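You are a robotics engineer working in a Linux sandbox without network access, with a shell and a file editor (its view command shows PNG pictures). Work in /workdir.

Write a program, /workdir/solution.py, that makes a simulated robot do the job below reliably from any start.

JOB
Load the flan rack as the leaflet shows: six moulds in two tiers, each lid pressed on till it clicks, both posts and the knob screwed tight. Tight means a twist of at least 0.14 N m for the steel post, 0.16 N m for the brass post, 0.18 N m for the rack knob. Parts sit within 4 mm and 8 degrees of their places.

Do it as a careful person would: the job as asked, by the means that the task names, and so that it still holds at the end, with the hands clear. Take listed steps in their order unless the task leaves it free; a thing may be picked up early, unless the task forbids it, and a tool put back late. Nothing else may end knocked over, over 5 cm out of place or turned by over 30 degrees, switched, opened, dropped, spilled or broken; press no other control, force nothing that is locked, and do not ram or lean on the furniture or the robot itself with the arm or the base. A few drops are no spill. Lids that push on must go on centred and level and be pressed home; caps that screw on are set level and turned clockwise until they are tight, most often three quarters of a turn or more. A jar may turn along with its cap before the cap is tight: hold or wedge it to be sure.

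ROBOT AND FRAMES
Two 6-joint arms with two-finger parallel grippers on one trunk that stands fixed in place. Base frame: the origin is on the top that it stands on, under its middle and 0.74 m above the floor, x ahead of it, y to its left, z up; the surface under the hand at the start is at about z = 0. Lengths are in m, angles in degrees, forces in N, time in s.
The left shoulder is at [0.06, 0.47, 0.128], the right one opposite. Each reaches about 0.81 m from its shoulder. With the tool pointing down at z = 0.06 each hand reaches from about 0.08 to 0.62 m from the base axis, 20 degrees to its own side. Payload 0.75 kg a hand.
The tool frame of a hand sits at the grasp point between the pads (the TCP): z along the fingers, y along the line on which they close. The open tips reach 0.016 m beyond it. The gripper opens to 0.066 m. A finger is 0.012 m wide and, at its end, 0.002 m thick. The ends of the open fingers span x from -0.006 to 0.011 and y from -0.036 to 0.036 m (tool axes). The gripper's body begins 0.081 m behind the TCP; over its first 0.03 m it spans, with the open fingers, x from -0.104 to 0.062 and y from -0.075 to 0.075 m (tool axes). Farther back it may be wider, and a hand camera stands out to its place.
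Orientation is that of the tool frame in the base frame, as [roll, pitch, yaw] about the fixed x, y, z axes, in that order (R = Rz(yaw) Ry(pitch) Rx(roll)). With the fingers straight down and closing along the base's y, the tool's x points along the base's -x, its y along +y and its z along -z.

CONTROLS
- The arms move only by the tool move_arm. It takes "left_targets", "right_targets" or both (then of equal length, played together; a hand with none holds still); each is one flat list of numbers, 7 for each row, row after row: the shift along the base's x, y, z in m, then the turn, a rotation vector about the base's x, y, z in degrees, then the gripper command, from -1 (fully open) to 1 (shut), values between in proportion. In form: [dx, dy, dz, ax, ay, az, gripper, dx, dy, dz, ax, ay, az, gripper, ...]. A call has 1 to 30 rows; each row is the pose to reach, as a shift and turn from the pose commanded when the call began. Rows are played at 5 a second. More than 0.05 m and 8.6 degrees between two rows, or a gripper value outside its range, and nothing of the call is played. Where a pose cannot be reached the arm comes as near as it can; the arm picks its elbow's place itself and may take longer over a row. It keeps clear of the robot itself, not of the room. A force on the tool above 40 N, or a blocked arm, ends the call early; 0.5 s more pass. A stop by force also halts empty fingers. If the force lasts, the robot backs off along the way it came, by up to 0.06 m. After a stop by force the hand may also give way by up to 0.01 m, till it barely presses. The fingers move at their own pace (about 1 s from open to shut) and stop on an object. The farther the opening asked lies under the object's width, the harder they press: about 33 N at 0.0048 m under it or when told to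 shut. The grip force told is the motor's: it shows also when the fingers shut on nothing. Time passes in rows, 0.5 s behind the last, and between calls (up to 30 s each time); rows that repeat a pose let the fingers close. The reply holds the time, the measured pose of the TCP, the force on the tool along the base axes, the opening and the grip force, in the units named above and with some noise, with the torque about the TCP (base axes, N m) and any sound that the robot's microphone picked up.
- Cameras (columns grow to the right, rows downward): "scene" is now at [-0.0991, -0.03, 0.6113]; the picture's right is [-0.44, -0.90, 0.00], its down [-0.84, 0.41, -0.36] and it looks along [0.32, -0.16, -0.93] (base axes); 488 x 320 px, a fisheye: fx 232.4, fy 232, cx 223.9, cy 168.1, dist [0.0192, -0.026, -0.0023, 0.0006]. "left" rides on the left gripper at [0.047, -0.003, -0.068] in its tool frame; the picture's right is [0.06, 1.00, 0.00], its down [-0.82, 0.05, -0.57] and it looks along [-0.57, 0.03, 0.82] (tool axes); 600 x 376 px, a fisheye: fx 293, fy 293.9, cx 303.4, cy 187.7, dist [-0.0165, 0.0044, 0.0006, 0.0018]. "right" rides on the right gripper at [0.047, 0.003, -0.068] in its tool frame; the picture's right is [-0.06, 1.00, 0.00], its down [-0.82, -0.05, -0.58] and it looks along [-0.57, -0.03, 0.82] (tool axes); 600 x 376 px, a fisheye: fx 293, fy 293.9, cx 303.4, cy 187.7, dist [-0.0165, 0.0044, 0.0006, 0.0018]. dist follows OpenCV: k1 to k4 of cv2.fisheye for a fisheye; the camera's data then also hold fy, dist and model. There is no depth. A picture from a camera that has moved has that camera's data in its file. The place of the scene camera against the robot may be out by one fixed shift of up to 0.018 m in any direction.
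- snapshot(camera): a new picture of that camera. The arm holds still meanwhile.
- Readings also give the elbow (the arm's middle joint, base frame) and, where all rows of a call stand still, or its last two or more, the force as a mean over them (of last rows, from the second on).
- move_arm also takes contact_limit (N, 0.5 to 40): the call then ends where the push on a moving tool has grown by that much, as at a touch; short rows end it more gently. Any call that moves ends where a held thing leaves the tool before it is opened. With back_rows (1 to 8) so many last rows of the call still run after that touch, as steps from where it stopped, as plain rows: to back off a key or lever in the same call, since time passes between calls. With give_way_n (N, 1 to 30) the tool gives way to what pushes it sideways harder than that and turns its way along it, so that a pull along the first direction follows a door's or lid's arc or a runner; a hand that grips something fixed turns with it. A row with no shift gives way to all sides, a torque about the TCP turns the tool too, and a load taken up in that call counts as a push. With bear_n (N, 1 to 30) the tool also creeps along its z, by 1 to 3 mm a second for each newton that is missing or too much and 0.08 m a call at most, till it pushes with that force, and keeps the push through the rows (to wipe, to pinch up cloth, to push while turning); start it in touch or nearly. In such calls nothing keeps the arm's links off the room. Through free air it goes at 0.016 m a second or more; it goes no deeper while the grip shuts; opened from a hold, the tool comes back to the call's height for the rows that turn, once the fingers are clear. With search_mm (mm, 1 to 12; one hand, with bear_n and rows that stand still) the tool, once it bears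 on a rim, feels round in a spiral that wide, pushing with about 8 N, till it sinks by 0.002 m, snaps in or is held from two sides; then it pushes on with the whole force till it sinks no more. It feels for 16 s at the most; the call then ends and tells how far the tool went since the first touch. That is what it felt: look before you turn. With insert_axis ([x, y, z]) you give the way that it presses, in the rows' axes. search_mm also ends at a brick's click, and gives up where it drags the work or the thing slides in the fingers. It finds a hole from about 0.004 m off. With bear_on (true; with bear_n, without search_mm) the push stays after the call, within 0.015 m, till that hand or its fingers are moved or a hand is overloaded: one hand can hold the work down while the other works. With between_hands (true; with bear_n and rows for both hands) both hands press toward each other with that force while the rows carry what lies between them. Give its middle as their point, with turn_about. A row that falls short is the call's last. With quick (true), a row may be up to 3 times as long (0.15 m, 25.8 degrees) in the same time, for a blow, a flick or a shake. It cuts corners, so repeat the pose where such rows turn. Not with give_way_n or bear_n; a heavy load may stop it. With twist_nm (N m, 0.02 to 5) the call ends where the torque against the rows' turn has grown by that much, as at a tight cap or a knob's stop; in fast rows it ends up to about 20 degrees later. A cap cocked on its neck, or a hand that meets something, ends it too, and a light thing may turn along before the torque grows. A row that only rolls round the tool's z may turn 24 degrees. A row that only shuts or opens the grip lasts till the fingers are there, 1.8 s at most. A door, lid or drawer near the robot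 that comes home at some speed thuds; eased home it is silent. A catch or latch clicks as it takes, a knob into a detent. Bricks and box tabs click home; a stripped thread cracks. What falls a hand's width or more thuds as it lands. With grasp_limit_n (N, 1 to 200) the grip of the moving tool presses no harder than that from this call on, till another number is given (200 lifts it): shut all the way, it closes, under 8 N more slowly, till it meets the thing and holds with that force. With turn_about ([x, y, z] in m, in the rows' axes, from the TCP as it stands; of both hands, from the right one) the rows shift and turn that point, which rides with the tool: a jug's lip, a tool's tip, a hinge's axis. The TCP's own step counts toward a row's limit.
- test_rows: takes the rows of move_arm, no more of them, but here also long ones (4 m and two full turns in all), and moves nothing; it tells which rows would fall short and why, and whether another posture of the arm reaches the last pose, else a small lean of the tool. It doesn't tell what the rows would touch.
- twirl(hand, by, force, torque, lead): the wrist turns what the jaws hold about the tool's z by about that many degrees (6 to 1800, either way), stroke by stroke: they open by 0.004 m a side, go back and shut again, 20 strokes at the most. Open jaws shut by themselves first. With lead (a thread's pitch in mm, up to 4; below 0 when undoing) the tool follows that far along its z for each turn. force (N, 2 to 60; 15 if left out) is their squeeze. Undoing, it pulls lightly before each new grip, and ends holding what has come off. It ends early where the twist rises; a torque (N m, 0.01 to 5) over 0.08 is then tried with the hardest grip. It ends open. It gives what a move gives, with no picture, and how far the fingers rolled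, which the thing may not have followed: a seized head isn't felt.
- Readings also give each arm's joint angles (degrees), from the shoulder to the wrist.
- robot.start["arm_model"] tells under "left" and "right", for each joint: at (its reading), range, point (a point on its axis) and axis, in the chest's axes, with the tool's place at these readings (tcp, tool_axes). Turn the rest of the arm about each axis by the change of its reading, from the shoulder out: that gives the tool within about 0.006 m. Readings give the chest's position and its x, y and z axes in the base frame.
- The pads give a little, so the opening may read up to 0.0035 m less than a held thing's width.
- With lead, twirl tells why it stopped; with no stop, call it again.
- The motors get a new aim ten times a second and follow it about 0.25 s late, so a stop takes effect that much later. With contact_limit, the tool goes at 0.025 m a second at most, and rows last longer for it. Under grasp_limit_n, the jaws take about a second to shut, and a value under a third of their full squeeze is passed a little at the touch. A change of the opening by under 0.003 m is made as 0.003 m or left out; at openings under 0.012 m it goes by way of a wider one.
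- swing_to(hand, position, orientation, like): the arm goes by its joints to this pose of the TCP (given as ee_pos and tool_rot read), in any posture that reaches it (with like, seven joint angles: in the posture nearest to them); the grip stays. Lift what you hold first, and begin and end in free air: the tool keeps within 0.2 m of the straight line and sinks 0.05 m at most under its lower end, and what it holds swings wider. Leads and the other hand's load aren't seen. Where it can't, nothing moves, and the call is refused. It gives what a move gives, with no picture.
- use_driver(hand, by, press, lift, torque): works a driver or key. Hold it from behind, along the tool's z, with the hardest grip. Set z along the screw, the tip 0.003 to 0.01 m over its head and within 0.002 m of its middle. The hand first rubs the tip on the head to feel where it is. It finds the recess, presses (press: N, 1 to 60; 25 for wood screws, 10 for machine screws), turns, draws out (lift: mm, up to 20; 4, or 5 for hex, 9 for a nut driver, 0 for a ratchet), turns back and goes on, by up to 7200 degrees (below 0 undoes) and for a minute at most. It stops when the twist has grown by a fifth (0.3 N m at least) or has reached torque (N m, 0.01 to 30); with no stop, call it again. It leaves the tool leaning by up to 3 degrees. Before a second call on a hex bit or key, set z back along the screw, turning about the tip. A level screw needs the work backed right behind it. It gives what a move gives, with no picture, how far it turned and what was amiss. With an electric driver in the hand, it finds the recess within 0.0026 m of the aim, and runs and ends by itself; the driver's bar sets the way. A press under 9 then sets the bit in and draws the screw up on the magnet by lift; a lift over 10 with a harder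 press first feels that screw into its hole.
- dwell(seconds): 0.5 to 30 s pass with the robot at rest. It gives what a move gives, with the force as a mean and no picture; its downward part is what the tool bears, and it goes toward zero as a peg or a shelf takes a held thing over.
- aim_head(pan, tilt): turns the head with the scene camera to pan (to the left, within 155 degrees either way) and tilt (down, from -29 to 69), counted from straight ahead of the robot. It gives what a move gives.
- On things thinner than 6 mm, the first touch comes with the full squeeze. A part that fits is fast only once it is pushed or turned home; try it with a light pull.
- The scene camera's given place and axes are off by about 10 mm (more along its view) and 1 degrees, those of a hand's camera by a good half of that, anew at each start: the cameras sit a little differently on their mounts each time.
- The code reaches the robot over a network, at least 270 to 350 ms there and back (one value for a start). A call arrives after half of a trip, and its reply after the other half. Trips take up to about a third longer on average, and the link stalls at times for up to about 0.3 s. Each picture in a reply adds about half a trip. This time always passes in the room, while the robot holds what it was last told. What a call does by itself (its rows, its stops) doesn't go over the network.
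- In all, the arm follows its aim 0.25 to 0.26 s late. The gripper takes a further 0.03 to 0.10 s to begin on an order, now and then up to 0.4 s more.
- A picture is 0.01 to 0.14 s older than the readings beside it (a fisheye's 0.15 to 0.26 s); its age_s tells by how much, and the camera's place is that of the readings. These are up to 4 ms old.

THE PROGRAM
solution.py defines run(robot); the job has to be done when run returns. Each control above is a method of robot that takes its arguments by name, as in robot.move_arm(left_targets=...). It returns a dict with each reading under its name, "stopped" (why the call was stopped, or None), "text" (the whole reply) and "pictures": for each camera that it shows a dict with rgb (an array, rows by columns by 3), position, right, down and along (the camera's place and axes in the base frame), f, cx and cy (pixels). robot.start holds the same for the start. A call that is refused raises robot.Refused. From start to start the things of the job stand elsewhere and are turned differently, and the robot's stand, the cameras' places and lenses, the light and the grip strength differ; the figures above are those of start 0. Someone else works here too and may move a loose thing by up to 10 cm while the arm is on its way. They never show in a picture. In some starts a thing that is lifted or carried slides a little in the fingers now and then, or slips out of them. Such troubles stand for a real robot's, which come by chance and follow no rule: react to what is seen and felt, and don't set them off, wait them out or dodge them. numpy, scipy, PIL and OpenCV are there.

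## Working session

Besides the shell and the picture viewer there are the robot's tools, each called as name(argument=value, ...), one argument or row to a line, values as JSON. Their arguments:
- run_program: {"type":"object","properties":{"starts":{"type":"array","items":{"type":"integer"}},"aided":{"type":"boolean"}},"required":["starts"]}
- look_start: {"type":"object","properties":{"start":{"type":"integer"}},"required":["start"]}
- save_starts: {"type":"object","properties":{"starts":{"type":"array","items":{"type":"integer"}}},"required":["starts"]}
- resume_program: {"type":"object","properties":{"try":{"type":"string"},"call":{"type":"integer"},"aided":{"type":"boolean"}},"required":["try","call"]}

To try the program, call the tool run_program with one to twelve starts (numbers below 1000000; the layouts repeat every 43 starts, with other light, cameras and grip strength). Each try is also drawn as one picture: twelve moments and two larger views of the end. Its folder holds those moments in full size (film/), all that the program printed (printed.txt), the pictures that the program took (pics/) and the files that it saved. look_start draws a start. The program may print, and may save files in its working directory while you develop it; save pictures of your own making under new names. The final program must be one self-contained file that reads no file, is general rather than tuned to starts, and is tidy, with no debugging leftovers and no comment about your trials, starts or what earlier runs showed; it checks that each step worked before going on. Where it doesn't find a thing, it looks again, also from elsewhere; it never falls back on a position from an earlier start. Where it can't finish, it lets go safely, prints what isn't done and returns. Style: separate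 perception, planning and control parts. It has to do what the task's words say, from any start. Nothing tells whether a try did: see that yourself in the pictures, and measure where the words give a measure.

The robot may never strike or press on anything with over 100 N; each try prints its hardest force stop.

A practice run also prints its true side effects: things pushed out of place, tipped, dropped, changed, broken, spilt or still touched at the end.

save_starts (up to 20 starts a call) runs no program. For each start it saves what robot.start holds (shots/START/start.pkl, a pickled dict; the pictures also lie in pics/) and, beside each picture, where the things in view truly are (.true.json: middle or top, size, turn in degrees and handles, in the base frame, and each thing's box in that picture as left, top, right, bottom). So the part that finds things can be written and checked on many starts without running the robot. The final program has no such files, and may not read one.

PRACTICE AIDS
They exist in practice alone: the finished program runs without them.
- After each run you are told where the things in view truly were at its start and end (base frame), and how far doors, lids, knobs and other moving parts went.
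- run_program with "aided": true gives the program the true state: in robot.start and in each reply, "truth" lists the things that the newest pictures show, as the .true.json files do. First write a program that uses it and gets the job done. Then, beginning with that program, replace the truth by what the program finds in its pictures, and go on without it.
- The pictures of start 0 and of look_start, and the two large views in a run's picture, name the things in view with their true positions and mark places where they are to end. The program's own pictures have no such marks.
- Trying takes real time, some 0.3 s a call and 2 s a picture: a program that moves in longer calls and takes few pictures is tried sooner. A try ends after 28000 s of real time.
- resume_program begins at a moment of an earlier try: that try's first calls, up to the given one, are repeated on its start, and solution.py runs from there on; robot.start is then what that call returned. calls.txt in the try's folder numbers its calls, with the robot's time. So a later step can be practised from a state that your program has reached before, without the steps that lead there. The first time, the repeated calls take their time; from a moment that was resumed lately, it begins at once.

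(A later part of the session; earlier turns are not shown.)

```bash
cd /workdir && cat src/e_plan.py
```

```text
# ======================================================================================
# Planning
# ======================================================================================
# Obstacles are upright cylinders, one to a row: x, y, radius, top, and how much they count.
# A Move is the way in which one arm takes a thing to a target: grasp is the tool's pose in the
# thing's frame, and turn is by how much the thing ends turned against the target's frame.
Move = namedtuple('Move', 'cost arm thing grasp turn')
COMFORT = 13 * MM
HOVER = 14 * MM
STAGING_COST = 45
TRUNK = np.array([[0, 0, TRUNK_RADIUS + 5 * MM, 1.0, 1]])


def part_obstacles(things):
    return np.array([[*frame[:2, 3], radius, frame[2, 3] + top, 1]
                     for frame, radius, _, top in solids_of(things)]).reshape(-1, 5)


def ground_obstacles(ground):
    """Foreign things are of unknown height: they are taken to rise steeply from their outline."""
    depth, places = depth_in(ground.foreign)[::8, ::8], TABLE.points[::8, ::8]
    keep = (depth > 6 * MM) & (depth < 0.16) & (flat_distance(places.T, (0, 0)).T > TRUNK_RADIUS + 40 * MM)
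    rows = np.ones(keep.sum())
    return np.vstack([TRUNK, np.c_[places[keep][:, :2], 9 * MM * rows, np.maximum(1.75 * depth[keep], 0.11), 0.1 * rows]])


def hand_points(gap):
    """Points on the underside of the fingers, the gripper's body, its outrigger and its camera."""
    points = []
    for side in (1, -1):
        front, back, outer_back, outer_front = finger_corners(gap, side, np.arange(0, 97, 8) * MM)
        points += [front, back, *np.linspace(outer_back, outer_front, 4)]
    for first, last, half, z in ((-40, 40, 75, -81), (-110, -50, 35, -95), (34, 64, 17, -62)):
        xs, ys = np.linspace(first, last, (last - first) // 14 + 2), np.linspace(-half, half, half // 7 + 2)
        points.append(np.array(list(product(xs, ys, [z]))) * MM)
    return np.vstack(points)


def load_points(kind, hold):
    return apply(hold, np.vstack([radius * heading(np.arange(0, 2 * np.pi, 12 * MM / max(radius, 15 * MM))) + low * UP
                                  for radius, low, _ in kind.solids]))


def spacings(tools, points, obstacles, margin):
    """For each pose, point and nearby obstacle: how far beside and how far above it the point is."""
    at = (points @ tools[:, :3, :3].transpose(0, 2, 1) + tools[:, None, :3, 3]).astype(np.float32)
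    away = np.linalg.norm(tools[:, None, :2, 3] - obstacles[:, :2], axis=2).min(0) - obstacles[:, 2]
    near = obstacles[(away < 0.16) & (obstacles[:, 3] + margin > at[..., 2].min())].astype(np.float32)
    beside = np.hypot(at[..., 0, None] - near[:, 0], at[..., 1, None] - near[:, 1]) - near[:, 2]
    return beside, at[..., 2, None] - near[:, 3], near[:, 4]


def lift_needed(tools, points, obstacles, margin):
    beside, above, _ = spacings(tools, points, obstacles, margin + 5 * MM)
    return np.where(beside < margin, margin + 5 * MM - above, 0).max((1, 2), initial=0)


def pose_costs(kin, tools, points, obstacles, rise):
    """How awkward it is to work at each pose: crowded, stretched or twisted; infinite if out of reach."""
    spare = kin.longest - np.maximum(kin.stretch(tools), kin.stretch(pose(rise * UP) @ tools))
    rolls = np.abs([kin.roll(tool) for tool in tools])
    wrists = (tools @ kin.wrist)[:, :2] - kin.shoulder[:2]
    nearest = np.clip(-wrists @ kin.shoulder[:2] / (wrists ** 2).sum(1), 0, 1)[:, None] * wrists + kin.shoulder[:2]
    usable = (spare > 2 * MM) & (rolls < 150 * DEG) & (np.linalg.norm(nearest, axis=1) > TRUNK_RADIUS + 50 * MM)
    costs = np.where(usable, 0.1 * (np.maximum(22 * MM - spare, 0) / MM) ** 2 + (rolls / (30 * DEG)) ** 2, np.inf)
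    if usable.any():
        beside, above, weights = spacings(tools[usable], points, obstacles, COMFORT)
        costs[usable] += (np.maximum(COMFORT - np.maximum(beside, above).min(1), 0) / MM) ** 2 @ weights
    return costs


def grasp_of(kind, yaw, lean):
    """The tool's pose in the part's frame. What is to be screwed is taken on the wrist's axis."""
    rotation, tip = tool_rotation(yaw, lean), TIP * [not kind.twist, 1, 1]
    return pose((kind.tips + 6 * MM * abs(np.sin(lean))) * UP - rotation @ tip, rotation)


def plan_move(arm, thing, target, obstacles, into_seat):
    """The least awkward way for this arm to take the thing to the target; None if there is none."""
    kind, yaws = thing.kind, np.arange(36) * 10 * DEG
    points, alike = hand_points(kind.opening), max(round(kind.period / (10 * DEG)), 1)
    clear = kind.height - kind.tips + 8 * MM
    rise = max(clear, kind.entry + 6 * MM) if into_seat else clear
    most = 0 if into_seat and kind.twist else kind.lean
    best = None
    for lean in sorted(span(most, 4 * DEG), key=abs):
        extra = abs(lean) / DEG * (3 if lean > 0 else 4)
        if lean < -16.1 * DEG or (best and extra >= best.cost):
            continue
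        grasps = np.array([grasp_of(kind, yaw, lean) for yaw in yaws])
        take, put = (pose_costs(arm.kin, frame @ grasps, points, obstacles, height).reshape(-1, alike)
                     for frame, height in ((thing.pose, clear + 15 * MM), (target, rise)))
        costs = take.min(0) + put.min(0) + extra
        k = costs.argmin()
        if costs[k] < (best.cost if best else np.inf):
            taken, laid = take[:, k].argmin() * alike + k, put[:, k].argmin() * alike + k
            best = Move(costs[k], arm, thing, grasps[taken], yaws[laid] - yaws[taken])
    return best


def cheapest(moves):
    return min(filter(None, moves), key=lambda move: move.cost, default=None)


def free_spots(ground, things, kind, shoulders, count=6):
    """Roomy places on the bare table, as near to all these shoulders as may be."""
    room = depth_in(ground.wood) + 20 * MM
    for x, y, radius, top, _ in np.vstack([TRUNK, part_obstacles(things)]):
        room = np.minimum(room, TABLE.distances((x, y)) - radius - min(top, 0.15) / 4)
    farthest = np.max([TABLE.distances(shoulder) for shoulder in shoulders], axis=0)
    usable = (depth_in(ground.wood) > kind.radius + 8 * MM) & (room > kind.radius + 5 * MM)
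    return peaks(usable * (1 + np.minimum(room, 0.075) - np.maximum(farthest - 0.53, 0)), TABLE, 30 * MM, count, 0)


def viewpoint(kin, thing, tool, obstacles):
    """A pose from which the camera sees the thing well, turned like the given one if it can be."""
    kind, azimuth = thing.kind, kin.azimuth(thing.position)
    ahead = TIP + [-0.25 * kind.radius, 0, max(35 * MM, 1.25 * kind.radius)]
    for rotation in [tool[:3, :3]] + [tool_rotation(azimuth, lean * DEG) for lean in range(0, 50, 8)]:
        view = pose(thing.position + kind.height * UP - rotation @ ahead, rotation)
        view = raised(view, lift_needed(view[None], hand_points(FULL_GAP), obstacles, 6 * MM)[0])
        if kin.stretch(view) < kin.longest - 3 * MM and abs(kin.roll(view)) < 160 * DEG:
            return view
    raise Trouble('there is no place from which to see the %s' % kind.name)


def between(kin, start, end, pace, bulge=0.0, split=1):
    """Poses one row apart from start to end, easing off at the end; split divides each row.

    The hand turns the way round that the wrist allows; bulge bends the way to the left.
    """
    turn = kin.roll(end) - kin.roll(start) + wrap(kin.azimuth(end @ kin.wrist) - kin.azimuth(start @ kin.wrist))
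    shift = end[:3, 3] - start[:3, 3]
    rest = rotvec(rot(-turn * UP) @ end[:3, :3] @ start[:3, :3].T)
    side = np.cross(UP, shift) / (np.hypot(*shift[:2]) + 1e-9)
    count = int(np.ceil(max(np.hypot(np.linalg.norm(shift), np.pi * bulge) / pace,
                            np.hypot(turn, np.linalg.norm(rest)) / (6.5 * DEG), 1e-3)))
    parts = np.r_[np.arange(count), [count - 0.4, count - 0.1] if count > 1 else [], count] / count
    parts = np.interp(np.arange((len(parts) - 1) * split + 1) / split, np.arange(len(parts)), parts)
    return np.array([pose(start[:3, 3] + part * shift + bulge * np.sin(np.pi * part) * side,
                          rot(part * turn * UP) @ rot(part * rest) @ start[:3, :3]) for part in parts])


def route(kin, start, goal, points, obstacles, pace=28 * MM):
    """Poses that lead up, over or round the obstacles as low as may be, and down to the goal."""
    bulges = (0, 0.05, -0.05, 0.1, -0.1, 0.15, -0.15) if flat_distance(start[:3, 3], goal[:3, 3]) > 0.06 else (0,)
    for margin in (15 * MM, 9 * MM, 4 * MM, MM):
        best, best_cost = None, np.inf
        for bulge in bulges:
            if 2 * abs(bulge) > best_cost:
                break
            fine = between(kin, start, goal, pace, bulge, split=3)
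            lifts = lift_needed(fine, points, obstacles, margin)
            tools, rows = fine[::3], np.arange(len(fine[::3]))
            needs = tools[:, 2, 3] + maximum_filter1d(lifts, 5)[::3]
            heights = (needs - pace * np.abs(rows[:, None] - rows)).max(1)
            heights = np.minimum(np.maximum.accumulate(heights), np.maximum.accumulate(heights[::-1])[::-1])
            cost = 2 * abs(bulge) + 4 * (heights.max() - tools[:, 2, 3].max())
            tools[:, 2, 3] = heights
            if cost < best_cost and kin.stretch(tools).max() < kin.longest:
                best, best_cost = tools, cost
        if best is not None:
            return [*between(kin, start, best[0], pace)[1:], *best[1:], *between(kin, best[-1], goal, pace)[1:]]
    raise Trouble('there is no way past the things on the table')


def overview_poses(kin, variant):
    """Poses from which a hand's camera sees its half of the table; each variant has others."""
    side = np.sign(kin.shoulder[1])
    shift, yaw = [((0, 0), 0), ((0.02, -0.03), -20), ((-0.01, 0.03), 20)][variant % 3]
    return [pose([x + shift[0], side * (y + shift[1]), 0.25], tool_rotation(side * yaw * DEG, lean * DEG))
            for x, y, lean in ((0.11, 0.31, -12), (0.21, 0.33, 0), (0.33, 0.33, 0), (0.42, 0.32, 8),
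                               (0.37, 0.14, 12), (0.27, 0.13, 0), (0.17, 0.15, -8))]


def calibration_poses(kin, place):
    rotations = [tool_rotation(kin.azimuth(place) + yaw * DEG, lean * DEG)
                 for yaw, lean in ((0, 8), (70, 0), (0, -10), (-70, 0), (0, 20))]
    return [pose(place + BASE_TOP * UP - rotation @ [-25 * MM, 0, 0.13], rotation) for rotation in rotations]


def park_pose(kin):
    return pose([0.22, 0.37 * np.sign(kin.shoulder[1]), 0.24], tool_rotation(0))
```

```bash
cd /workdir && cat my/src_old/e_arm.py && cat dev/harness.py && cat my/build.sh
```

```text
# ======================================================================================
# Control: one arm
# ======================================================================================
FULL_GAP = 66 * MM


class Arm:
    """Moves one arm, allowing for its joints' friction and sag and for errors in its readings."""

    FRICTION = np.array([0.25, 0.64, 0.5, 0.08, 0.15, 0.4]) * DEG
    SAG = np.array([0, 2.3, 2.1, 0, 0, 0]) * DEG

    def __init__(self, robot, side):
        self.robot, self.side = robot, side
        self.kin = Kinematics(robot.start['arm_model'][side], np.array(robot.start['chest position']))
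        self.offsets = np.zeros(6)
        self.read(robot.start)
        self.mount = inverse(self.tool) @ Picture(robot.start['pictures'][side]).pose
        self.grip = -1.0
        self.held = self.hold = None
        self.guess_aim()

    def read(self, reply):
        def value(name):
            return np.array(reply[self.side + '_' + name], float)
        seed = value('joint angles')[Kinematics.JOINTS] * DEG
        turn = Rotation.from_euler('xyz', value('tool_rot'), degrees=True).as_matrix()
        exact = self.kin.solve(pose(value('ee_pos'), turn), seed)
        self.q = seed if exact is None or np.abs(exact - seed).max() > 0.3 * DEG else exact
        self.gap, self.force = float(value('finger_gap')), value('contact_force')
        return reply

    @property
    def tool(self):
        return self.kin.forward(self.q + self.offsets)

    def sag(self, q):
        return -self.kin.chain(q)[1][2] * self.SAG

    def lag(self):
        return self.aim + self.sag(self.q) - self.q

    def guess_aim(self):
        """After a call that moved the motors' aim by itself, take it to lie where the arm rests."""
        self.aim, self.bias, self.aim_known = self.q - self.sag(self.q), np.zeros(6), False

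    def fix_aim(self):
        """In free air, give the motors a known aim again."""
        if not self.aim_known:
            self.aim = self.q - self.sag(self.q)
            target = self.kin.forward(self.aim)
            angles = Rotation.from_matrix(target[:3, :3]).as_euler('xyz', degrees=True)
            self.read(self.robot.swing_to(hand=self.side, position=target[:3, 3].tolist(),
                                          orientation=angles.tolist(),
                                          like=np.insert(self.aim / DEG, 2, 0).tolist()))
            self.bias, self.aim_known = np.zeros(6), True

    def azimuth(self, point):
        return np.arctan2(point[1] - self.kin.shoulder[1], point[0] - self.kin.shoulder[0])

    def roll(self, tool):
        """How far the camera looks away from the direction in which the arm reaches."""
        return wrap(tool_yaw(tool) - self.azimuth(tool[:3, 3]))

    def posture(self, tool, seed=None):
        """The joint readings for this pose, or None if it is out of reach."""
        if seed is None:
            way = np.sign(self.kin.axes[0, 2])
            seed = np.array([way * self.azimuth(tool[:3, 3]), 10 * DEG, 80 * DEG, 0, 85 * DEG,
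                             -way * self.roll(tool)])
        q = self.kin.solve(tool, seed + self.offsets)
        if q is None:
            return None
        q = q - self.offsets
        inside = np.all((q > self.kin.low + 3 * DEG) & (q < self.kin.high - 3 * DEG))
        return q if inside and q[2] > 22 * DEG else None

    def play(self, aims, **options):
        start = self.kin.forward(self.aim)
        steps = [step_between(start, self.kin.forward(aim)) for aim in aims]
        rows = np.array([[*step[:3], *step[3:] / DEG, self.grip] for step in steps])
        reply = self.read(self.robot.move_arm(**{self.side + '_targets': rows.ravel().tolist()}, **options))
        self.aim = aims[-1]
        self.bias = np.clip(self.bias, self.lag() - self.FRICTION, self.lag() + self.FRICTION)
        if reply['stopped'] or 'out of reach' in reply['text']:
            self.guess_aim()
        return reply

    def track(self, postures, share=1.0, slack=0.02 * DEG):
        """Lead each joint through the postures, its aim running ahead by what friction takes."""
        lead, last, aims = self.lag() - self.bias, self.q, []
        for q in postures:
            moves = np.abs(q - last) > slack
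            lead = np.where(moves, lead + share * (np.sign(q - last) * self.FRICTION - lead), lead)
            last = np.where(moves, q, last)
            aims.append(last - self.sag(last) + self.bias + lead)
        start, before = self.q, ([self.q] + postures)[-2]
        reply = self.play(aims)
        if reply['stopped']:
            raise Trouble('the %s arm was stopped: %s' % (self.side, reply['stopped']))
        return start, before

    def path(self, start, end, pace):
        """Poses along a straight line, the hand turning the way round that the wrist allows."""
        turn = self.roll(end) - self.roll(start) + wrap(self.azimuth(end[:3, 3]) - self.azimuth(start[:3, 3]))
        shift = end[:3, 3] - start[:3, 3]
        rest = rotvec(rot(-turn * UP) @ end[:3, :3] @ start[:3, :3].T)
        count = int(np.ceil(max(np.linalg.norm(shift) / pace,
                                np.hypot(turn, np.linalg.norm(rest)) / (6.5 * DEG), 1e-3)))
        parts = np.arange(1, count + 1) / count
        if count > 1:
            parts = np.r_[parts[:-1], 1 - 0.4 / count, 1 - 0.1 / count, 1]
        return [pose(start[:3, 3] + part * shift,
                     rot(part * turn * UP) @ rot(part * rest) @ start[:3, :3]) for part in parts]

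    def move(self, *targets, pace=30 * MM):
        postures = [self.q]
        for start, end in zip((self.tool,) + targets, targets):
            for tool in self.path(start, end, pace):
                postures.append(self.posture(tool, postures[-1]))
                if postures[-1] is None:
                    raise Trouble('the %s arm cannot reach there' % self.side)
        for first in range(1, len(postures), 29):
            stretch = postures[first:first + 29]
            start, _ = self.track(stretch + stretch[-1:])
            last_step = stretch[-1] - ([start] * 4 + stretch)[-4]
            sure = (np.abs(last_step) > 0.25 * DEG) & (np.abs(self.q - start) > 0.15 * DEG)
            self.bias = np.where(sure, self.lag() - np.sign(last_step) * self.FRICTION, self.bias)

    def settle(self, target, tolerance=0.8 * MM, tries=4):
        """Nudge the joints till the tool is over the target; gives what is left."""
        for _ in range(tries):
            miss = step_between(self.tool, target)
            if np.hypot(*miss[:2]) < tolerance and abs(miss[2]) < 2 * tolerance:
                break
            self.track([self.posture(target, self.q)] * 2, share=0.7, slack=0.05 * DEG)
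        return step_between(self.tool, target)

    def set_gap(self, gap, squeeze=None):
        self.grip = float(np.clip(1 - 2 * gap / FULL_GAP, -1, 1))
        return self.play([self.aim] * 2, **({'grasp_limit_n': squeeze} if squeeze else {}))

    def look(self):
        picture = Picture(self.robot.snapshot(camera=self.side)['pictures'][self.side])
        picture.pose = self.tool @ self.mount
        hide_fingers(picture, self.tool, self.gap)
        return picture


# ---- dev harness ----
import pickle, traceback, os, time, re
LOGF = None
def _pack(r):
    if not r.get('pictures'): return r
    return dict(r, pictures={k: dict(p, rgb=cv2.imencode('.png', np.ascontiguousarray(p['rgb']))[1]) for k, p in r['pictures'].items()})
def _unpack(r):
    if not r.get('pictures'): return r
    return dict(r, pictures={k: dict(p, rgb=cv2.imdecode(p['rgb'], 1) if p['rgb'].ndim < 3 else p['rgb']) for k, p in r['pictures'].items()})
def _load(path):
    out = []
    with open(path, 'rb') as f:
        while True:
            try: x = pickle.load(f)
            except Exception: return out
            out += x if isinstance(x, list) else [x]
def note(kind, **kw):
    if 'r' in kw: kw['r'] = _pack(kw['r'])
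    if LOGF: pickle.dump(dict(kind=kind, **kw), LOGF); LOGF.flush()
_PLAIN = re.compile(r"^(t|(left|right)_[a-z_ ]+|chest \w+|head pan, tilt|(left|right) joints allow.*?):")
class Recorder:
    def __init__(s, robot, past=(), start=None):
        s.robot, s.past, s.n = robot, list(past), 0
        s.start = start or robot.start
        s.Refused = getattr(robot, 'Refused', Exception)
        note('start', r=s.start)
    def __getattr__(s, name):
        def call(**kw):
            s.n += 1
            if s.past:
                l = s.past.pop(0)
                assert l['name'] == name, ('replay differs', s.n, l['name'], name)
                r = _unpack(l['r'])
            else:
                r = getattr(s.robot, name)(**kw)
                ex = [l for l in r['text'].split('\n') if l.strip() and not _PLAIN.match(l)] if name != 'snapshot' else []
                if ex or r.get('stopped'): print('   #%d %s: %s %s' % (s.n, name, r.get('stopped') or '', ' | '.join(ex)[:400]))
            note('call', name=name, kw=kw, r=r, n=s.n); s.last = r
            if r.get('truth'): s.truth = r['truth']
            return r
        return call
_locate = locate
def locate(picture, of_kind, guess, sigma, blockers=(), **kw):
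    f = _locate(picture, of_kind, guess, sigma, blockers, **kw)
    note('fit', n=REC.n, name=of_kind.name, guess=guess, fit=tuple(f), cam=picture.pose.copy(), shot=getattr(picture, 'shot', None), hand=getattr(picture, 'hand', None), sigma=sigma, blockers=list(blockers))
    return f
_look = Arm.look
def _l(self):
    p = _look(self); p.shot = REC.n; p.hand = (self.side, self.tool, self.gap); return p
Arm.look = _l
np.set_printoptions(precision=1, suppress=True, linewidth=200, sign=' ')
_job = run
def run(robot):
    global REC, LOGF
    cv2.setNumThreads(1)
    LOGF = open('log.pkl', 'wb')
    past, start = (), None
    if RESUME:
        L = _load('/workdir/runs/%s/log.pkl' % RESUME[0])
        past, start = [l for l in L if l['kind'] == 'call'][:RESUME[1]], _unpack(L[0]['r'])
    REC = Recorder(robot, past, start)
    try: _job(REC)
    except Exception: print(traceback.format_exc()[-1500:])
    finally: LOGF.close()
cd /workdir; cat src/[a-e]_*.py "$@" dev/harness.py > solution.py; cat src/[a-e]_*.py > my/core.py; python -c "import ast;ast.parse(open('solution.py').read())"
```

```bash
cd /workdir && cat dev/e4.py && cat dev/e5.py
```

```text
RESUME = ("006_start1", 273)
def say(*a):
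    if not REC.past: print('#%d'%REC.n, *[np.round(x,2) if isinstance(x,(float,np.floating)) else x for x in a])
def grasp_pose(part, kind, yaw, lean=0.0):
    R = tool_rotation(yaw, lean)
    return pose(apply(part, kind.tips * UP) - R @ TIP, R)

def calibrate(arm, thing, top):
    centre = thing.position.copy(); az = arm.azimuth(centre); obs = []; yaw = None
    rim = thing.kind._replace(edges=lambda eye: thing.kind.edges(eye)[:1])
    for i, (dy, lean, z) in enumerate(((0, 8, .14), (70, 0, .13), (-70, 0, .13), (0, -10, .12), (0, 20, .13))):
        y = az + dy * DEG
        arm.move(pose(centre + z * UP - .02 * heading(y), tool_rotation(y, lean * DEG)))
        p = arm.look()
        if i == 0:
            p.hidden[:] = 0
            F = locate_fingers(p, arm.tool, arm.gap); arm.mount = inverse(F.pose) @ p.pose
            p.pose = arm.tool @ arm.mount; hide_fingers(p, arm.tool, arm.gap)
        g = best_frame(p, rim, shifted_frames(upright(centre), span(.12, .003), span(.12, .003), [0])) if i == 0 else upright(centre)
        if i == 0: centre = g[:3, 3].copy()
        f = locate(p, rim, g, sigmas(.02, .01, 5 * DEG, 1e-6), reaches=(20, 12, 6, 3))
        y = ring_yaw(p, f.pose, top); yaw = y if yaw is None else yaw; y = yaw + wrap(y - yaw, 120 * DEG)
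        f = locate(p, thing.kind, f.pose @ upright([0, 0, 0], y), sigmas(.02, .01, 5 * DEG, 5 * DEG))
        obs.append((arm.q.copy(), inverse(f.pose) @ p.pose)); say('cal', i, f.support)
    m0 = arm.mount
    def res(x):
        M = nudged(m0, x[6:12]); B = upright(centre + x[12:15], yaw + x[15])
        return np.concatenate([step_between(arm.kin.forward(q + x[:6]) @ M, B @ rel) / sigmas(.3 * MM, .3 * MM, .1 * DEG, .1 * DEG) for q, rel in obs] + [x / np.r_[np.array([.6, .6, .6, 2, 2, 2]) * DEG, [.2 * MM] * 3, [.15 * DEG, .4 * DEG, .15 * DEG], .03, .03, .001, 1]])
    x = least_squares(res, np.zeros(16)).x
    arm.offsets = x[:6]; arm.mount = nudged(m0, x[6:12])
    say('offsets', (x[:6] / DEG).round(2), 'rms', np.sqrt(np.mean(res(x) ** 2)))
    thing.pose = upright(centre + x[12:15], yaw + x[15])

def travel(arm, T, z=.16):
    up = lambda P: raised(P, max(0, z - P[2, 3]))
    arm.move(*([up(arm.tool)] if arm.tool[2, 3] < z - .003 else []), up(T), *([T] if T[2, 3] < z - .001 else []))

def see_loose(arm, thing, half):
    p = arm.look()
    st = .001 if half < .03 else .002
    g = best_frame(p, thing.kind, shifted_frames(thing.pose, span(half, st), span(half, st), [0]))
    f = locate(p, thing.kind, g, sigmas(.003, .002, .4 * DEG, 1e-6 if thing.kind is not SHELF else 3 * DEG))
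    say(' see', thing.kind.name, f.support, (f.pose[:3, 3] - thing.position) / MM)
    thing.pose = upright(f.pose[:3, 3], yaw_of(f.pose))

def see_held(arm, p=None, tag=''):
    p = p or arm.look(); k = arm.held.kind
    g = arm.tool @ arm.hold
    g2 = best_frame(p, k, shifted_frames(g, span(.004, .001), span(.004, .001), span(.004, .001)))
    f = locate(p, k, g2, sigmas(.003, .003, 3 * DEG, 1e-6 if k is not SHELF else 3 * DEG))
    new = inverse(arm.tool) @ f.pose; d = step_between(arm.hold, new)
    say(' held', tag, k.name, f.support, 'change', d[:3] / MM, d[3:] / DEG, 'at', new[:3, 3] / MM, 'tilt', tilt_of(f.pose) / DEG, 'sd', f.spread[:3] / MM, f.spread[3:5] / DEG, 'gap', arm.gap / MM)
    arm.hold = new
    return p

def pick(arm, thing, yaw, lean=0., z=.16):
    k = thing.kind; over = k.solids[-1][2] - k.tips
    G = lambda h: raised(grasp_pose(thing.pose, k, yaw, lean), h)
    arm.grip = -1.
    travel(arm, G(over + .04), z); see_loose(arm, thing, .025)
    arm.grip = 1 - min(k.width + .024, .066) / .033
    arm.move(G(over + .008)); see_loose(arm, thing, .004)
    arm.move(G(over + .002), pace=.01); e = arm.settle(G(over + .002))
    arm.move(G(0), pace=.01); e = arm.settle(G(0), 1.2 * MM, 2)
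    hold = inverse(arm.tool) @ thing.pose
    r = arm.set_gap(0, k.squeeze); arm.set_gap(0)
    say(' grasp', k.name, 'miss', e[:3] / MM, 'gap', arm.gap / MM, r[arm.side + '_grip_force'], 'moved', step_between(G(0), arm.tool)[:3] / MM)
    hold[:3, 3] -= apply(hold, k.tips * UP)[1] * np.array([0, 1, 0])
    arm.held, arm.hold = thing, hold
    arm.move(raised(arm.tool, .03), pace=.012); see_held(arm, tag='lift')

def carry_pose(arm, part, yaw):
    T = part @ inverse(arm.hold)
    return part @ upright([0, 0, 0], wrap(yaw - tool_yaw(T))) @ inverse(arm.hold)

def let_go(arm, rise):
    k = arm.held.kind; arm.held.pose = arm.tool @ arm.hold; arm.held = None
    arm.set_gap(min(k.width + .016, .066))
    arm.move(raised(arm.tool, rise), pace=.012); arm.fix_aim()

def stage(arm, spot, yaw, z=.16):
    T = carry_pose(arm, upright(spot), yaw)
    travel(arm, raised(T, .015), z); see_held(arm, tag='stage'); T = carry_pose(arm, upright(spot), yaw)
    arm.move(raised(T, .004), pace=.006); f0 = arm.force
    arm.move(raised(T, -.003), pace=.002); say(' down', step_between(T, arm.tool)[:3] / MM, arm.force - f0)
    th = arm.held; let_go(arm, th.kind.solids[-1][2] - th.kind.tips + .015); th.pose = upright(spot); see_loose(arm, th, .005)

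def see_plate(arm, plate, rack, p):
    bl = [s for t in rack if t is not plate and t.position[2] > plate.position[2] for s in t.solids()]
    if arm.held: bl += Thing(arm.held.kind, arm.tool @ arm.hold).solids()
    f = locate(p, plate.kind, plate.pose, sigmas(.004, .003, .5 * DEG, 2 * DEG), bl, reaches=(8, 4, 3, 2, 2))
    d = step_between(plate.pose, f.pose)
    say(' plate', f.support, d[:3] / MM, d[3:] / DEG, 'sd', f.spread[:3] / MM)
    M = f.pose @ inverse(plate.pose)
    for t in rack: t.pose = M @ t.pose

def hover(arm, plate, rack, rel, yaw, h, z=.16):
    travel(arm, raised(carry_pose(arm, plate.pose @ rel, yaw), h), z)
    p = see_held(arm, tag='hover'); see_plate(arm, plate, rack, p)
    return carry_pose(arm, plate.pose @ rel, yaw)

def tangent_yaw(arm, plate, rel):
    at = (plate.pose @ rel)[:3, 3]; az = arm.azimuth(at); d = at - plate.position
    return az + wrap(np.arctan2(d[1], d[0]) - az, np.pi)

def run(robot):
    tr = lambda n, k: [Thing(k, upright([*t['centre'][:2], t['foot_top_z'][0]])) for t in robot.start['truth'] if t['name'] == n]
    L, R = Arm(robot, 'left'), Arm(robot, 'right')
    base, shelf, steel = tr('flan rack base', BASE)[0], tr('rack shelf', SHELF)[0], tr('steel post', STEEL)[0]
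    moulds = sorted(tr('flan mould', MOULD), key=lambda t: t.position[0]); lids = sorted(tr('mould lid', LID), key=lambda t: t.position[0])
    L.fix_aim(); R.fix_aim()
    calibrate(L, shelf, SHEET); calibrate(R, base, BASE_TOP)
    rack = [base]; spot = np.array([.15, .03, 0]); parkL = pose([.22, .3, .17], tool_rotation(-.8)); parkR = pose([.28, -.3, .17], tool_rotation(.6))
    travel(R, parkR)
    for k in range(3):
        m = moulds[k]
        pick(L, m, L.azimuth(m.position)); stage(L, spot, -60 * DEG); travel(L, parkL)
        pick(R, m, 60 * DEG)
        rel = pose(ring_centres(BASE_TOP)[k]); yaw = tangent_yaw(R, base, rel)
        T = hover(R, base, rack, rel, yaw, .025)
        R.move(raised(T, .011), pace=.006); e = R.settle(raised(T, .011)); f0 = R.force
        R.move(raised(T, -.002), pace=.003); say(' in ring', e[:3] / MM, step_between(T, R.tool)[:3] / MM, R.force - f0)
        see_held(R, tag='down'); let_go(R, .045); m.pose = base.pose @ rel; rack.append(m)
        p = R.look(); see_plate(R, base, rack, p)
        f = locate(p, MOULD, m.pose, sigmas(.002, .002, 1 * DEG, 1e-6)); say(' mould at', f.support, (inverse(m.pose) @ f.pose)[:3, 3] / MM, tilt_of(f.pose) / DEG)
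        m.pose = m.pose @ pose((inverse(m.pose) @ f.pose)[:3, 3] * [1, 1, 0])
        travel(R, parkR)
    for k in range(3):
        l = lids[k]; pick(R, l, R.azimuth(l.position) if l.position[0] > .2 else 0.)
        rel = inverse(base.pose) @ moulds[k].pose @ pose(LID_SEAT * UP); yaw = tangent_yaw(R, base, rel)
        T = hover(R, base, rack, rel, yaw, .025)
        R.move(raised(T, .007), pace=.006); e = R.settle(raised(T, .007)); say(' over', e[:3] / MM); f0 = R.force
        def tell(tag, r): say('  ', tag, step_between(T, R.tool)[:3] / MM, step_between(T, R.tool)[3:] / DEG, 'F', R.force - f0, 'gap', R.gap / MM)
        R.move(raised(T, .001), pace=.002); tell('touch', None)
        if k == 0:
            a0 = R.aim
            for d in range(3, 40, 3):
                r = R.play([R.kin.solve(raised(R.kin.forward(a0), -d * MM), a0)] * 2); tell(d, r)
                if 'click' in r['text'] or r['stopped'] or R.force[2] - f0[2] > 30: break
            see_held(R, tag='pressed'); R.play([a0] * 2); tell('eased', None)
        else:
            for n in (6, 12, 20, 28):
                r = R.play([R.aim] * 8, bear_n=n, insert_axis=[0, 0, -1]); R.guess_aim(); tell(n, r)
                if 'click' in r['text'] or r['stopped']: break
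            see_held(R, tag='pressed')
        let_go(R, .04); l.pose = base.pose @ rel; rack.append(l)
        p = R.look(); see_plate(R, base, rack, p)
        f = locate(p, LID, l.pose, sigmas(.002, .003, 2 * DEG, 1e-6)); say(' lid at', f.support, (inverse(l.pose) @ f.pose)[:3, 3] / MM, tilt_of(f.pose) / DEG)
    travel(R, parkR)
    pick(L, steel, L.azimuth(steel.position), z=.18); stage(L, spot, -60 * DEG, z=.18); travel(L, parkL)
    pick(R, steel, 60 * DEG, z=.18)
    rel = pose(BASE_TOP * UP); yaw = R.azimuth(base.position)
    T = hover(R, base, rack, rel, yaw, .03, z=.18)
    R.move(raised(T, .018), pace=.006); e = R.settle(raised(T, .018)); say(' over', e[:3] / MM); f0 = R.force
    p = see_held(R, tag='over'); see_plate(R, base, rack, p)
    for h in (.013, .009, .005):
        R.move(raised(T, h), pace=.002); tell(h, None)
    see_held(R, tag='on stud')
    def truth(name):
        r = [l for l in LOG if l['kind'] == 'call' and l['name'] == 'snapshot'][-1]['r']
        print('      truth', [(t['centre'], t['yaw'], t['tilt']) for t in r.get('truth', []) if t['name'] == name])
    def tell(tag, A=R): say('  ', tag, step_between(T, A.tool)[:3] / MM, step_between(T, A.tool)[3:] / DEG, 'F', A.force - f0, 'M', np.array(LOG[-1]['r'][A.side + '_wrist_torque']).tolist() if LOG[-1]['kind'] == 'call' else '', 'gap', A.gap / MM)
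    def roll(A, angle, step=20 * DEG, hold=0, **kw):
        n = int(np.ceil(abs(angle) / step - 1e-6)); axis = A.kin.forward(A.aim)[:3, 2]
        rows = [[0, 0, 0, *(axis * angle * min(k, n) / n / DEG), A.grip] for k in range(1, n + 1 + hold)]
        r = A.read(robot.move_arm(right_targets=np.array(rows).ravel().tolist(), **kw)); A.aim = A.aim + np.array([0, 0, 0, 0, 0, angle])
        if r['stopped']: A.guess_aim()
        return r
    def screw(name):
        high = 0; sq = 15
        for i in range(10):
            M = []
            while R.aim[5] < 125 * DEG and high < 4:
                r = roll(R, 40 * DEG, hold=0); M.append((round(r['right_wrist_torque'][2], 2), round((R.aim[5] - R.q[5]) / DEG, 1)))
                if i > 0 and abs(r['right_wrist_torque'][2]) > .27: high += 1
            print('  ', M); tell('stroke')
            R.look(); truth(name); truth('flan rack base'); truth('rack shelf')
            R.set_gap(.028)
            if high >= 4:
                if sq == 30: break
                sq = 30; high = 2
            roll(R, -150 * DEG - R.aim[5]); R.set_gap(0, sq); tell('regrip')
    screw('steel post')
    R.held = None; steel.pose = base.pose @ rel; rack.append(steel)
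    R.set_gap(.04); R.move(raised(R.tool, .06), pace=.012); R.fix_aim(); R.grip = -1.
    R.move(pose(base.position + .17 * UP, tool_rotation(yaw))); p = R.look(); see_plate(R, base, rack, p); truth('steel post')
    f = locate(p, STEEL, steel.pose, sigmas(.002, .004, 1 * DEG, 1e-6)); say(' post at', f.support, (inverse(steel.pose) @ f.pose)[:3, 3] / MM, tilt_of(f.pose) / DEG)
    az = R.azimuth(base.position) - 25 * DEG
    R.move(pose(base.position + .19 * UP - .15 * heading(az), tool_rotation(az, 30 * DEG)))
    R.look()
    # pre-visit
    lean = 22 * DEG; az = L.azimuth(base.position)
    baseL = Thing(BASE, base.pose.copy()); rackL = [baseL] + [Thing(t.kind, t.pose.copy()) for t in rack[1:]]
    L.grip = -1.; travel(L, pose(base.position + .135 * UP - .01 * heading(az), tool_rotation(az, lean)), .15)
    p = L.look(); see_plate(L, baseL, rackL, p)
    f = locate(p, STEEL, best_frame(p, STEEL, shifted_frames(rackL[-1].pose, span(.005, .001), span(.005, .001), [0])), sigmas(.002, .002, .3 * DEG, 1e-6)); say(' post at', f.support, (f.pose[:3, 3] - rackL[-1].position) / MM, tilt_of(f.pose) / DEG)
    seat = upright(apply(f.pose, STEEL_BODY * UP), yaw_of(baseL.pose))
    a2 = L.azimuth(shelf.position); y = a2 + wrap(yaw_of(shelf.pose) + az - yaw_of(seat) - a2, 120 * DEG)
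    shelf.kind = SHELF._replace(tips=6 * MM); globals()['SHELF'] = shelf.kind
    travel(L, pose(shelf.position + .15 * UP, tool_rotation(y, lean)), .15); see_loose(L, shelf, .1)
    pick(L, shelf, y, lean, z=.12)
    def shelf_pose():
        T = seat @ inverse(L.hold); return seat @ upright([0, 0, 0], round(wrap(az - tool_yaw(T)) / (120 * DEG)) * 120 * DEG) @ inverse(L.hold)
    T = shelf_pose(); travel(L, raised(T, .04), .14); see_held(L, tag='hover'); T = shelf_pose()
    L.move(raised(T, .028), pace=.006); e = L.settle(raised(T, .028)); say(' over', e[:3] / MM); f0 = L.force
    R.look(); truth('rack shelf')
    for h in (.022, .016, .008, -.002):
        L.move(raised(T, h), pace=.002); tell(h / MM, L)
        if step_between(T, L.tool)[2] > h + .003:
            L.play([L.aim] * 3, bear_n=8, insert_axis=[0, 0, -1], search_mm=5); L.guess_aim(); tell('search', L); break
    see_held(L, tag='down'); R.look(); truth('rack shelf')
    let_go(L, .045); L.look(); truth('rack shelf'); travel(L, parkL, .17)
    shelf.pose = base.pose @ pose((BASE_TOP + STEEL_BODY) * UP); rack.append(shelf)
    R.move(pose(base.position + .2 * UP - .03 * heading(yaw), tool_rotation(yaw, 8 * DEG))); p = R.look(); see_plate(R, shelf, [shelf], p)
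    c = tr('rack cover', COVER)[0]; brass = Thing(BRASS, upright(c.position + [-.094, .118, 0]))
    pick(R, brass, R.azimuth(brass.position), z=.18)
    rel = pose(HUB_TOP * UP); T = hover(R, shelf, [shelf], rel, yaw, .022, z=.18)
    R.move(raised(T, .014), pace=.006); e = R.settle(raised(T, .014)); say(' over', e[:3] / MM); f0 = R.force
    for h in (.009, .005, .002):
        R.move(raised(T, h), pace=.002); tell(h / MM)
    see_held(R, tag='on stud')
    screw('steel post')
    R.held = None; R.set_gap(.04); R.move(raised(R.tool, .055), pace=.012); R.fix_aim(); R.look(); truth('rack shelf')

RESUME = None
def say(*a): print('#%d'%REC.n, *[np.round(x,2) if isinstance(x,(float,np.floating)) else x for x in a])
def grasp_pose(part, kind, yaw, lean=0.0):
    R = tool_rotation(yaw, lean)
    return pose(apply(part, kind.tips * UP) - R @ TIP, R)

def calibrate(arm, thing, top):
    centre = thing.position.copy(); az = arm.azimuth(centre); obs = []; yaw = None
    rim = thing.kind._replace(edges=lambda eye: thing.kind.edges(eye)[:1])
    for i, (dy, lean, z) in enumerate(((0, 8, .14), (70, 0, .13), (-70, 0, .13), (0, -10, .12), (0, 20, .13))):
        y = az + dy * DEG
        arm.move(pose(centre + z * UP - .02 * heading(y), tool_rotation(y, lean * DEG)))
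        p = arm.look()
        if i == 0:
            p.hidden[:] = 0
            F = locate_fingers(p, arm.tool, arm.gap); arm.mount = inverse(F.pose) @ p.pose
            p.pose = arm.tool @ arm.mount; hide_fingers(p, arm.tool, arm.gap)
        g = best_frame(p, rim, shifted_frames(upright(centre), span(.12, .003), span(.12, .003), [0])) if i == 0 else upright(centre)
        if i == 0: centre = g[:3, 3].copy()
        f = locate(p, rim, g, sigmas(.02, .01, 5 * DEG, 1e-6), reaches=(20, 12, 6, 3))
        y = ring_yaw(p, f.pose, top); yaw = y if yaw is None else yaw; y = yaw + wrap(y - yaw, 120 * DEG)
        f = locate(p, thing.kind, f.pose @ upright([0, 0, 0], y), sigmas(.02, .01, 5 * DEG, 5 * DEG))
        obs.append((arm.q.copy(), inverse(f.pose) @ p.pose)); say('cal', i, f.support)
    m0 = arm.mount
    def res(x):
        M = nudged(m0, x[6:12]); B = upright(centre + x[12:15], yaw + x[15])
        return np.concatenate([step_between(arm.kin.forward(q + x[:6]) @ M, B @ rel) / sigmas(.3 * MM, .3 * MM, .1 * DEG, .1 * DEG) for q, rel in obs] + [x / np.r_[np.array([.6, .6, .6, 2, 2, 2]) * DEG, [.2 * MM] * 3, [.15 * DEG, .4 * DEG, .15 * DEG], .03, .03, .001, 1]])
    x = least_squares(res, np.zeros(16)).x
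    arm.offsets = x[:6]; arm.mount = nudged(m0, x[6:12])
    say('offsets', (x[:6] / DEG).round(2), 'rms', np.sqrt(np.mean(res(x) ** 2)))
    thing.pose = upright(centre + x[12:15], yaw + x[15])


def run(robot):
    tr = lambda n, k: [Thing(k, upright([*t['centre'][:2], t['foot_top_z'][0]])) for t in robot.start['truth'] if t['name'] == n]
    L, R = Arm(robot, 'left'), Arm(robot, 'right')
    L.fix_aim(); R.fix_aim()
    park = {L: pose([.2, .36, .26], tool_rotation(-.6)), R: pose([.2, -.36, .26], tool_rotation(.6))}
    for A in (L, R): A.move(park[A])
    robot.aim_head(pan=0, tilt=62); robot.snapshot(camera='scene')
    truth = robot.truth
    tr = lambda n, k: [Thing(k, upright([*t['centre'][:2], t['foot_top_z'][0]])) for t in truth if t['name'] == n]
    base, shelf = tr('flan rack base', BASE)[0], tr('rack shelf', SHELF)[0]
    for A, plate, top, ys in ((L, shelf, SHEET, (.28, .12)), (R, base, BASE_TOP, (-.38, -.16))):
        shots = []
        for x, y, lean in ((.08, ys[0], 0), (.2, ys[0], 0), (.32, ys[0], 0), (.42, ys[0], 8), (.38, ys[1], 12), (.28, ys[1], 5), (.18, ys[1], 0)):
            A.move(pose([x, y, .25], tool_rotation(0, lean * DEG)), pace=.04); A.look(); shots.append((robot.n, A.q.copy()))
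        A.move(pose(plate.position + .2 * UP, tool_rotation(A.azimuth(plate.position))))
        try: calibrate(A, plate, top)
        except Trouble as e: print(e)
        note('survey', side=A.side, shots=[(n, A.kin.forward(q + A.offsets), A.mount, A.kin.forward(q)) for n, q in shots], plate=plate.pose)
        A.move(raised(A.tool, .05), park[A])
    robot.snapshot(camera='scene')
```

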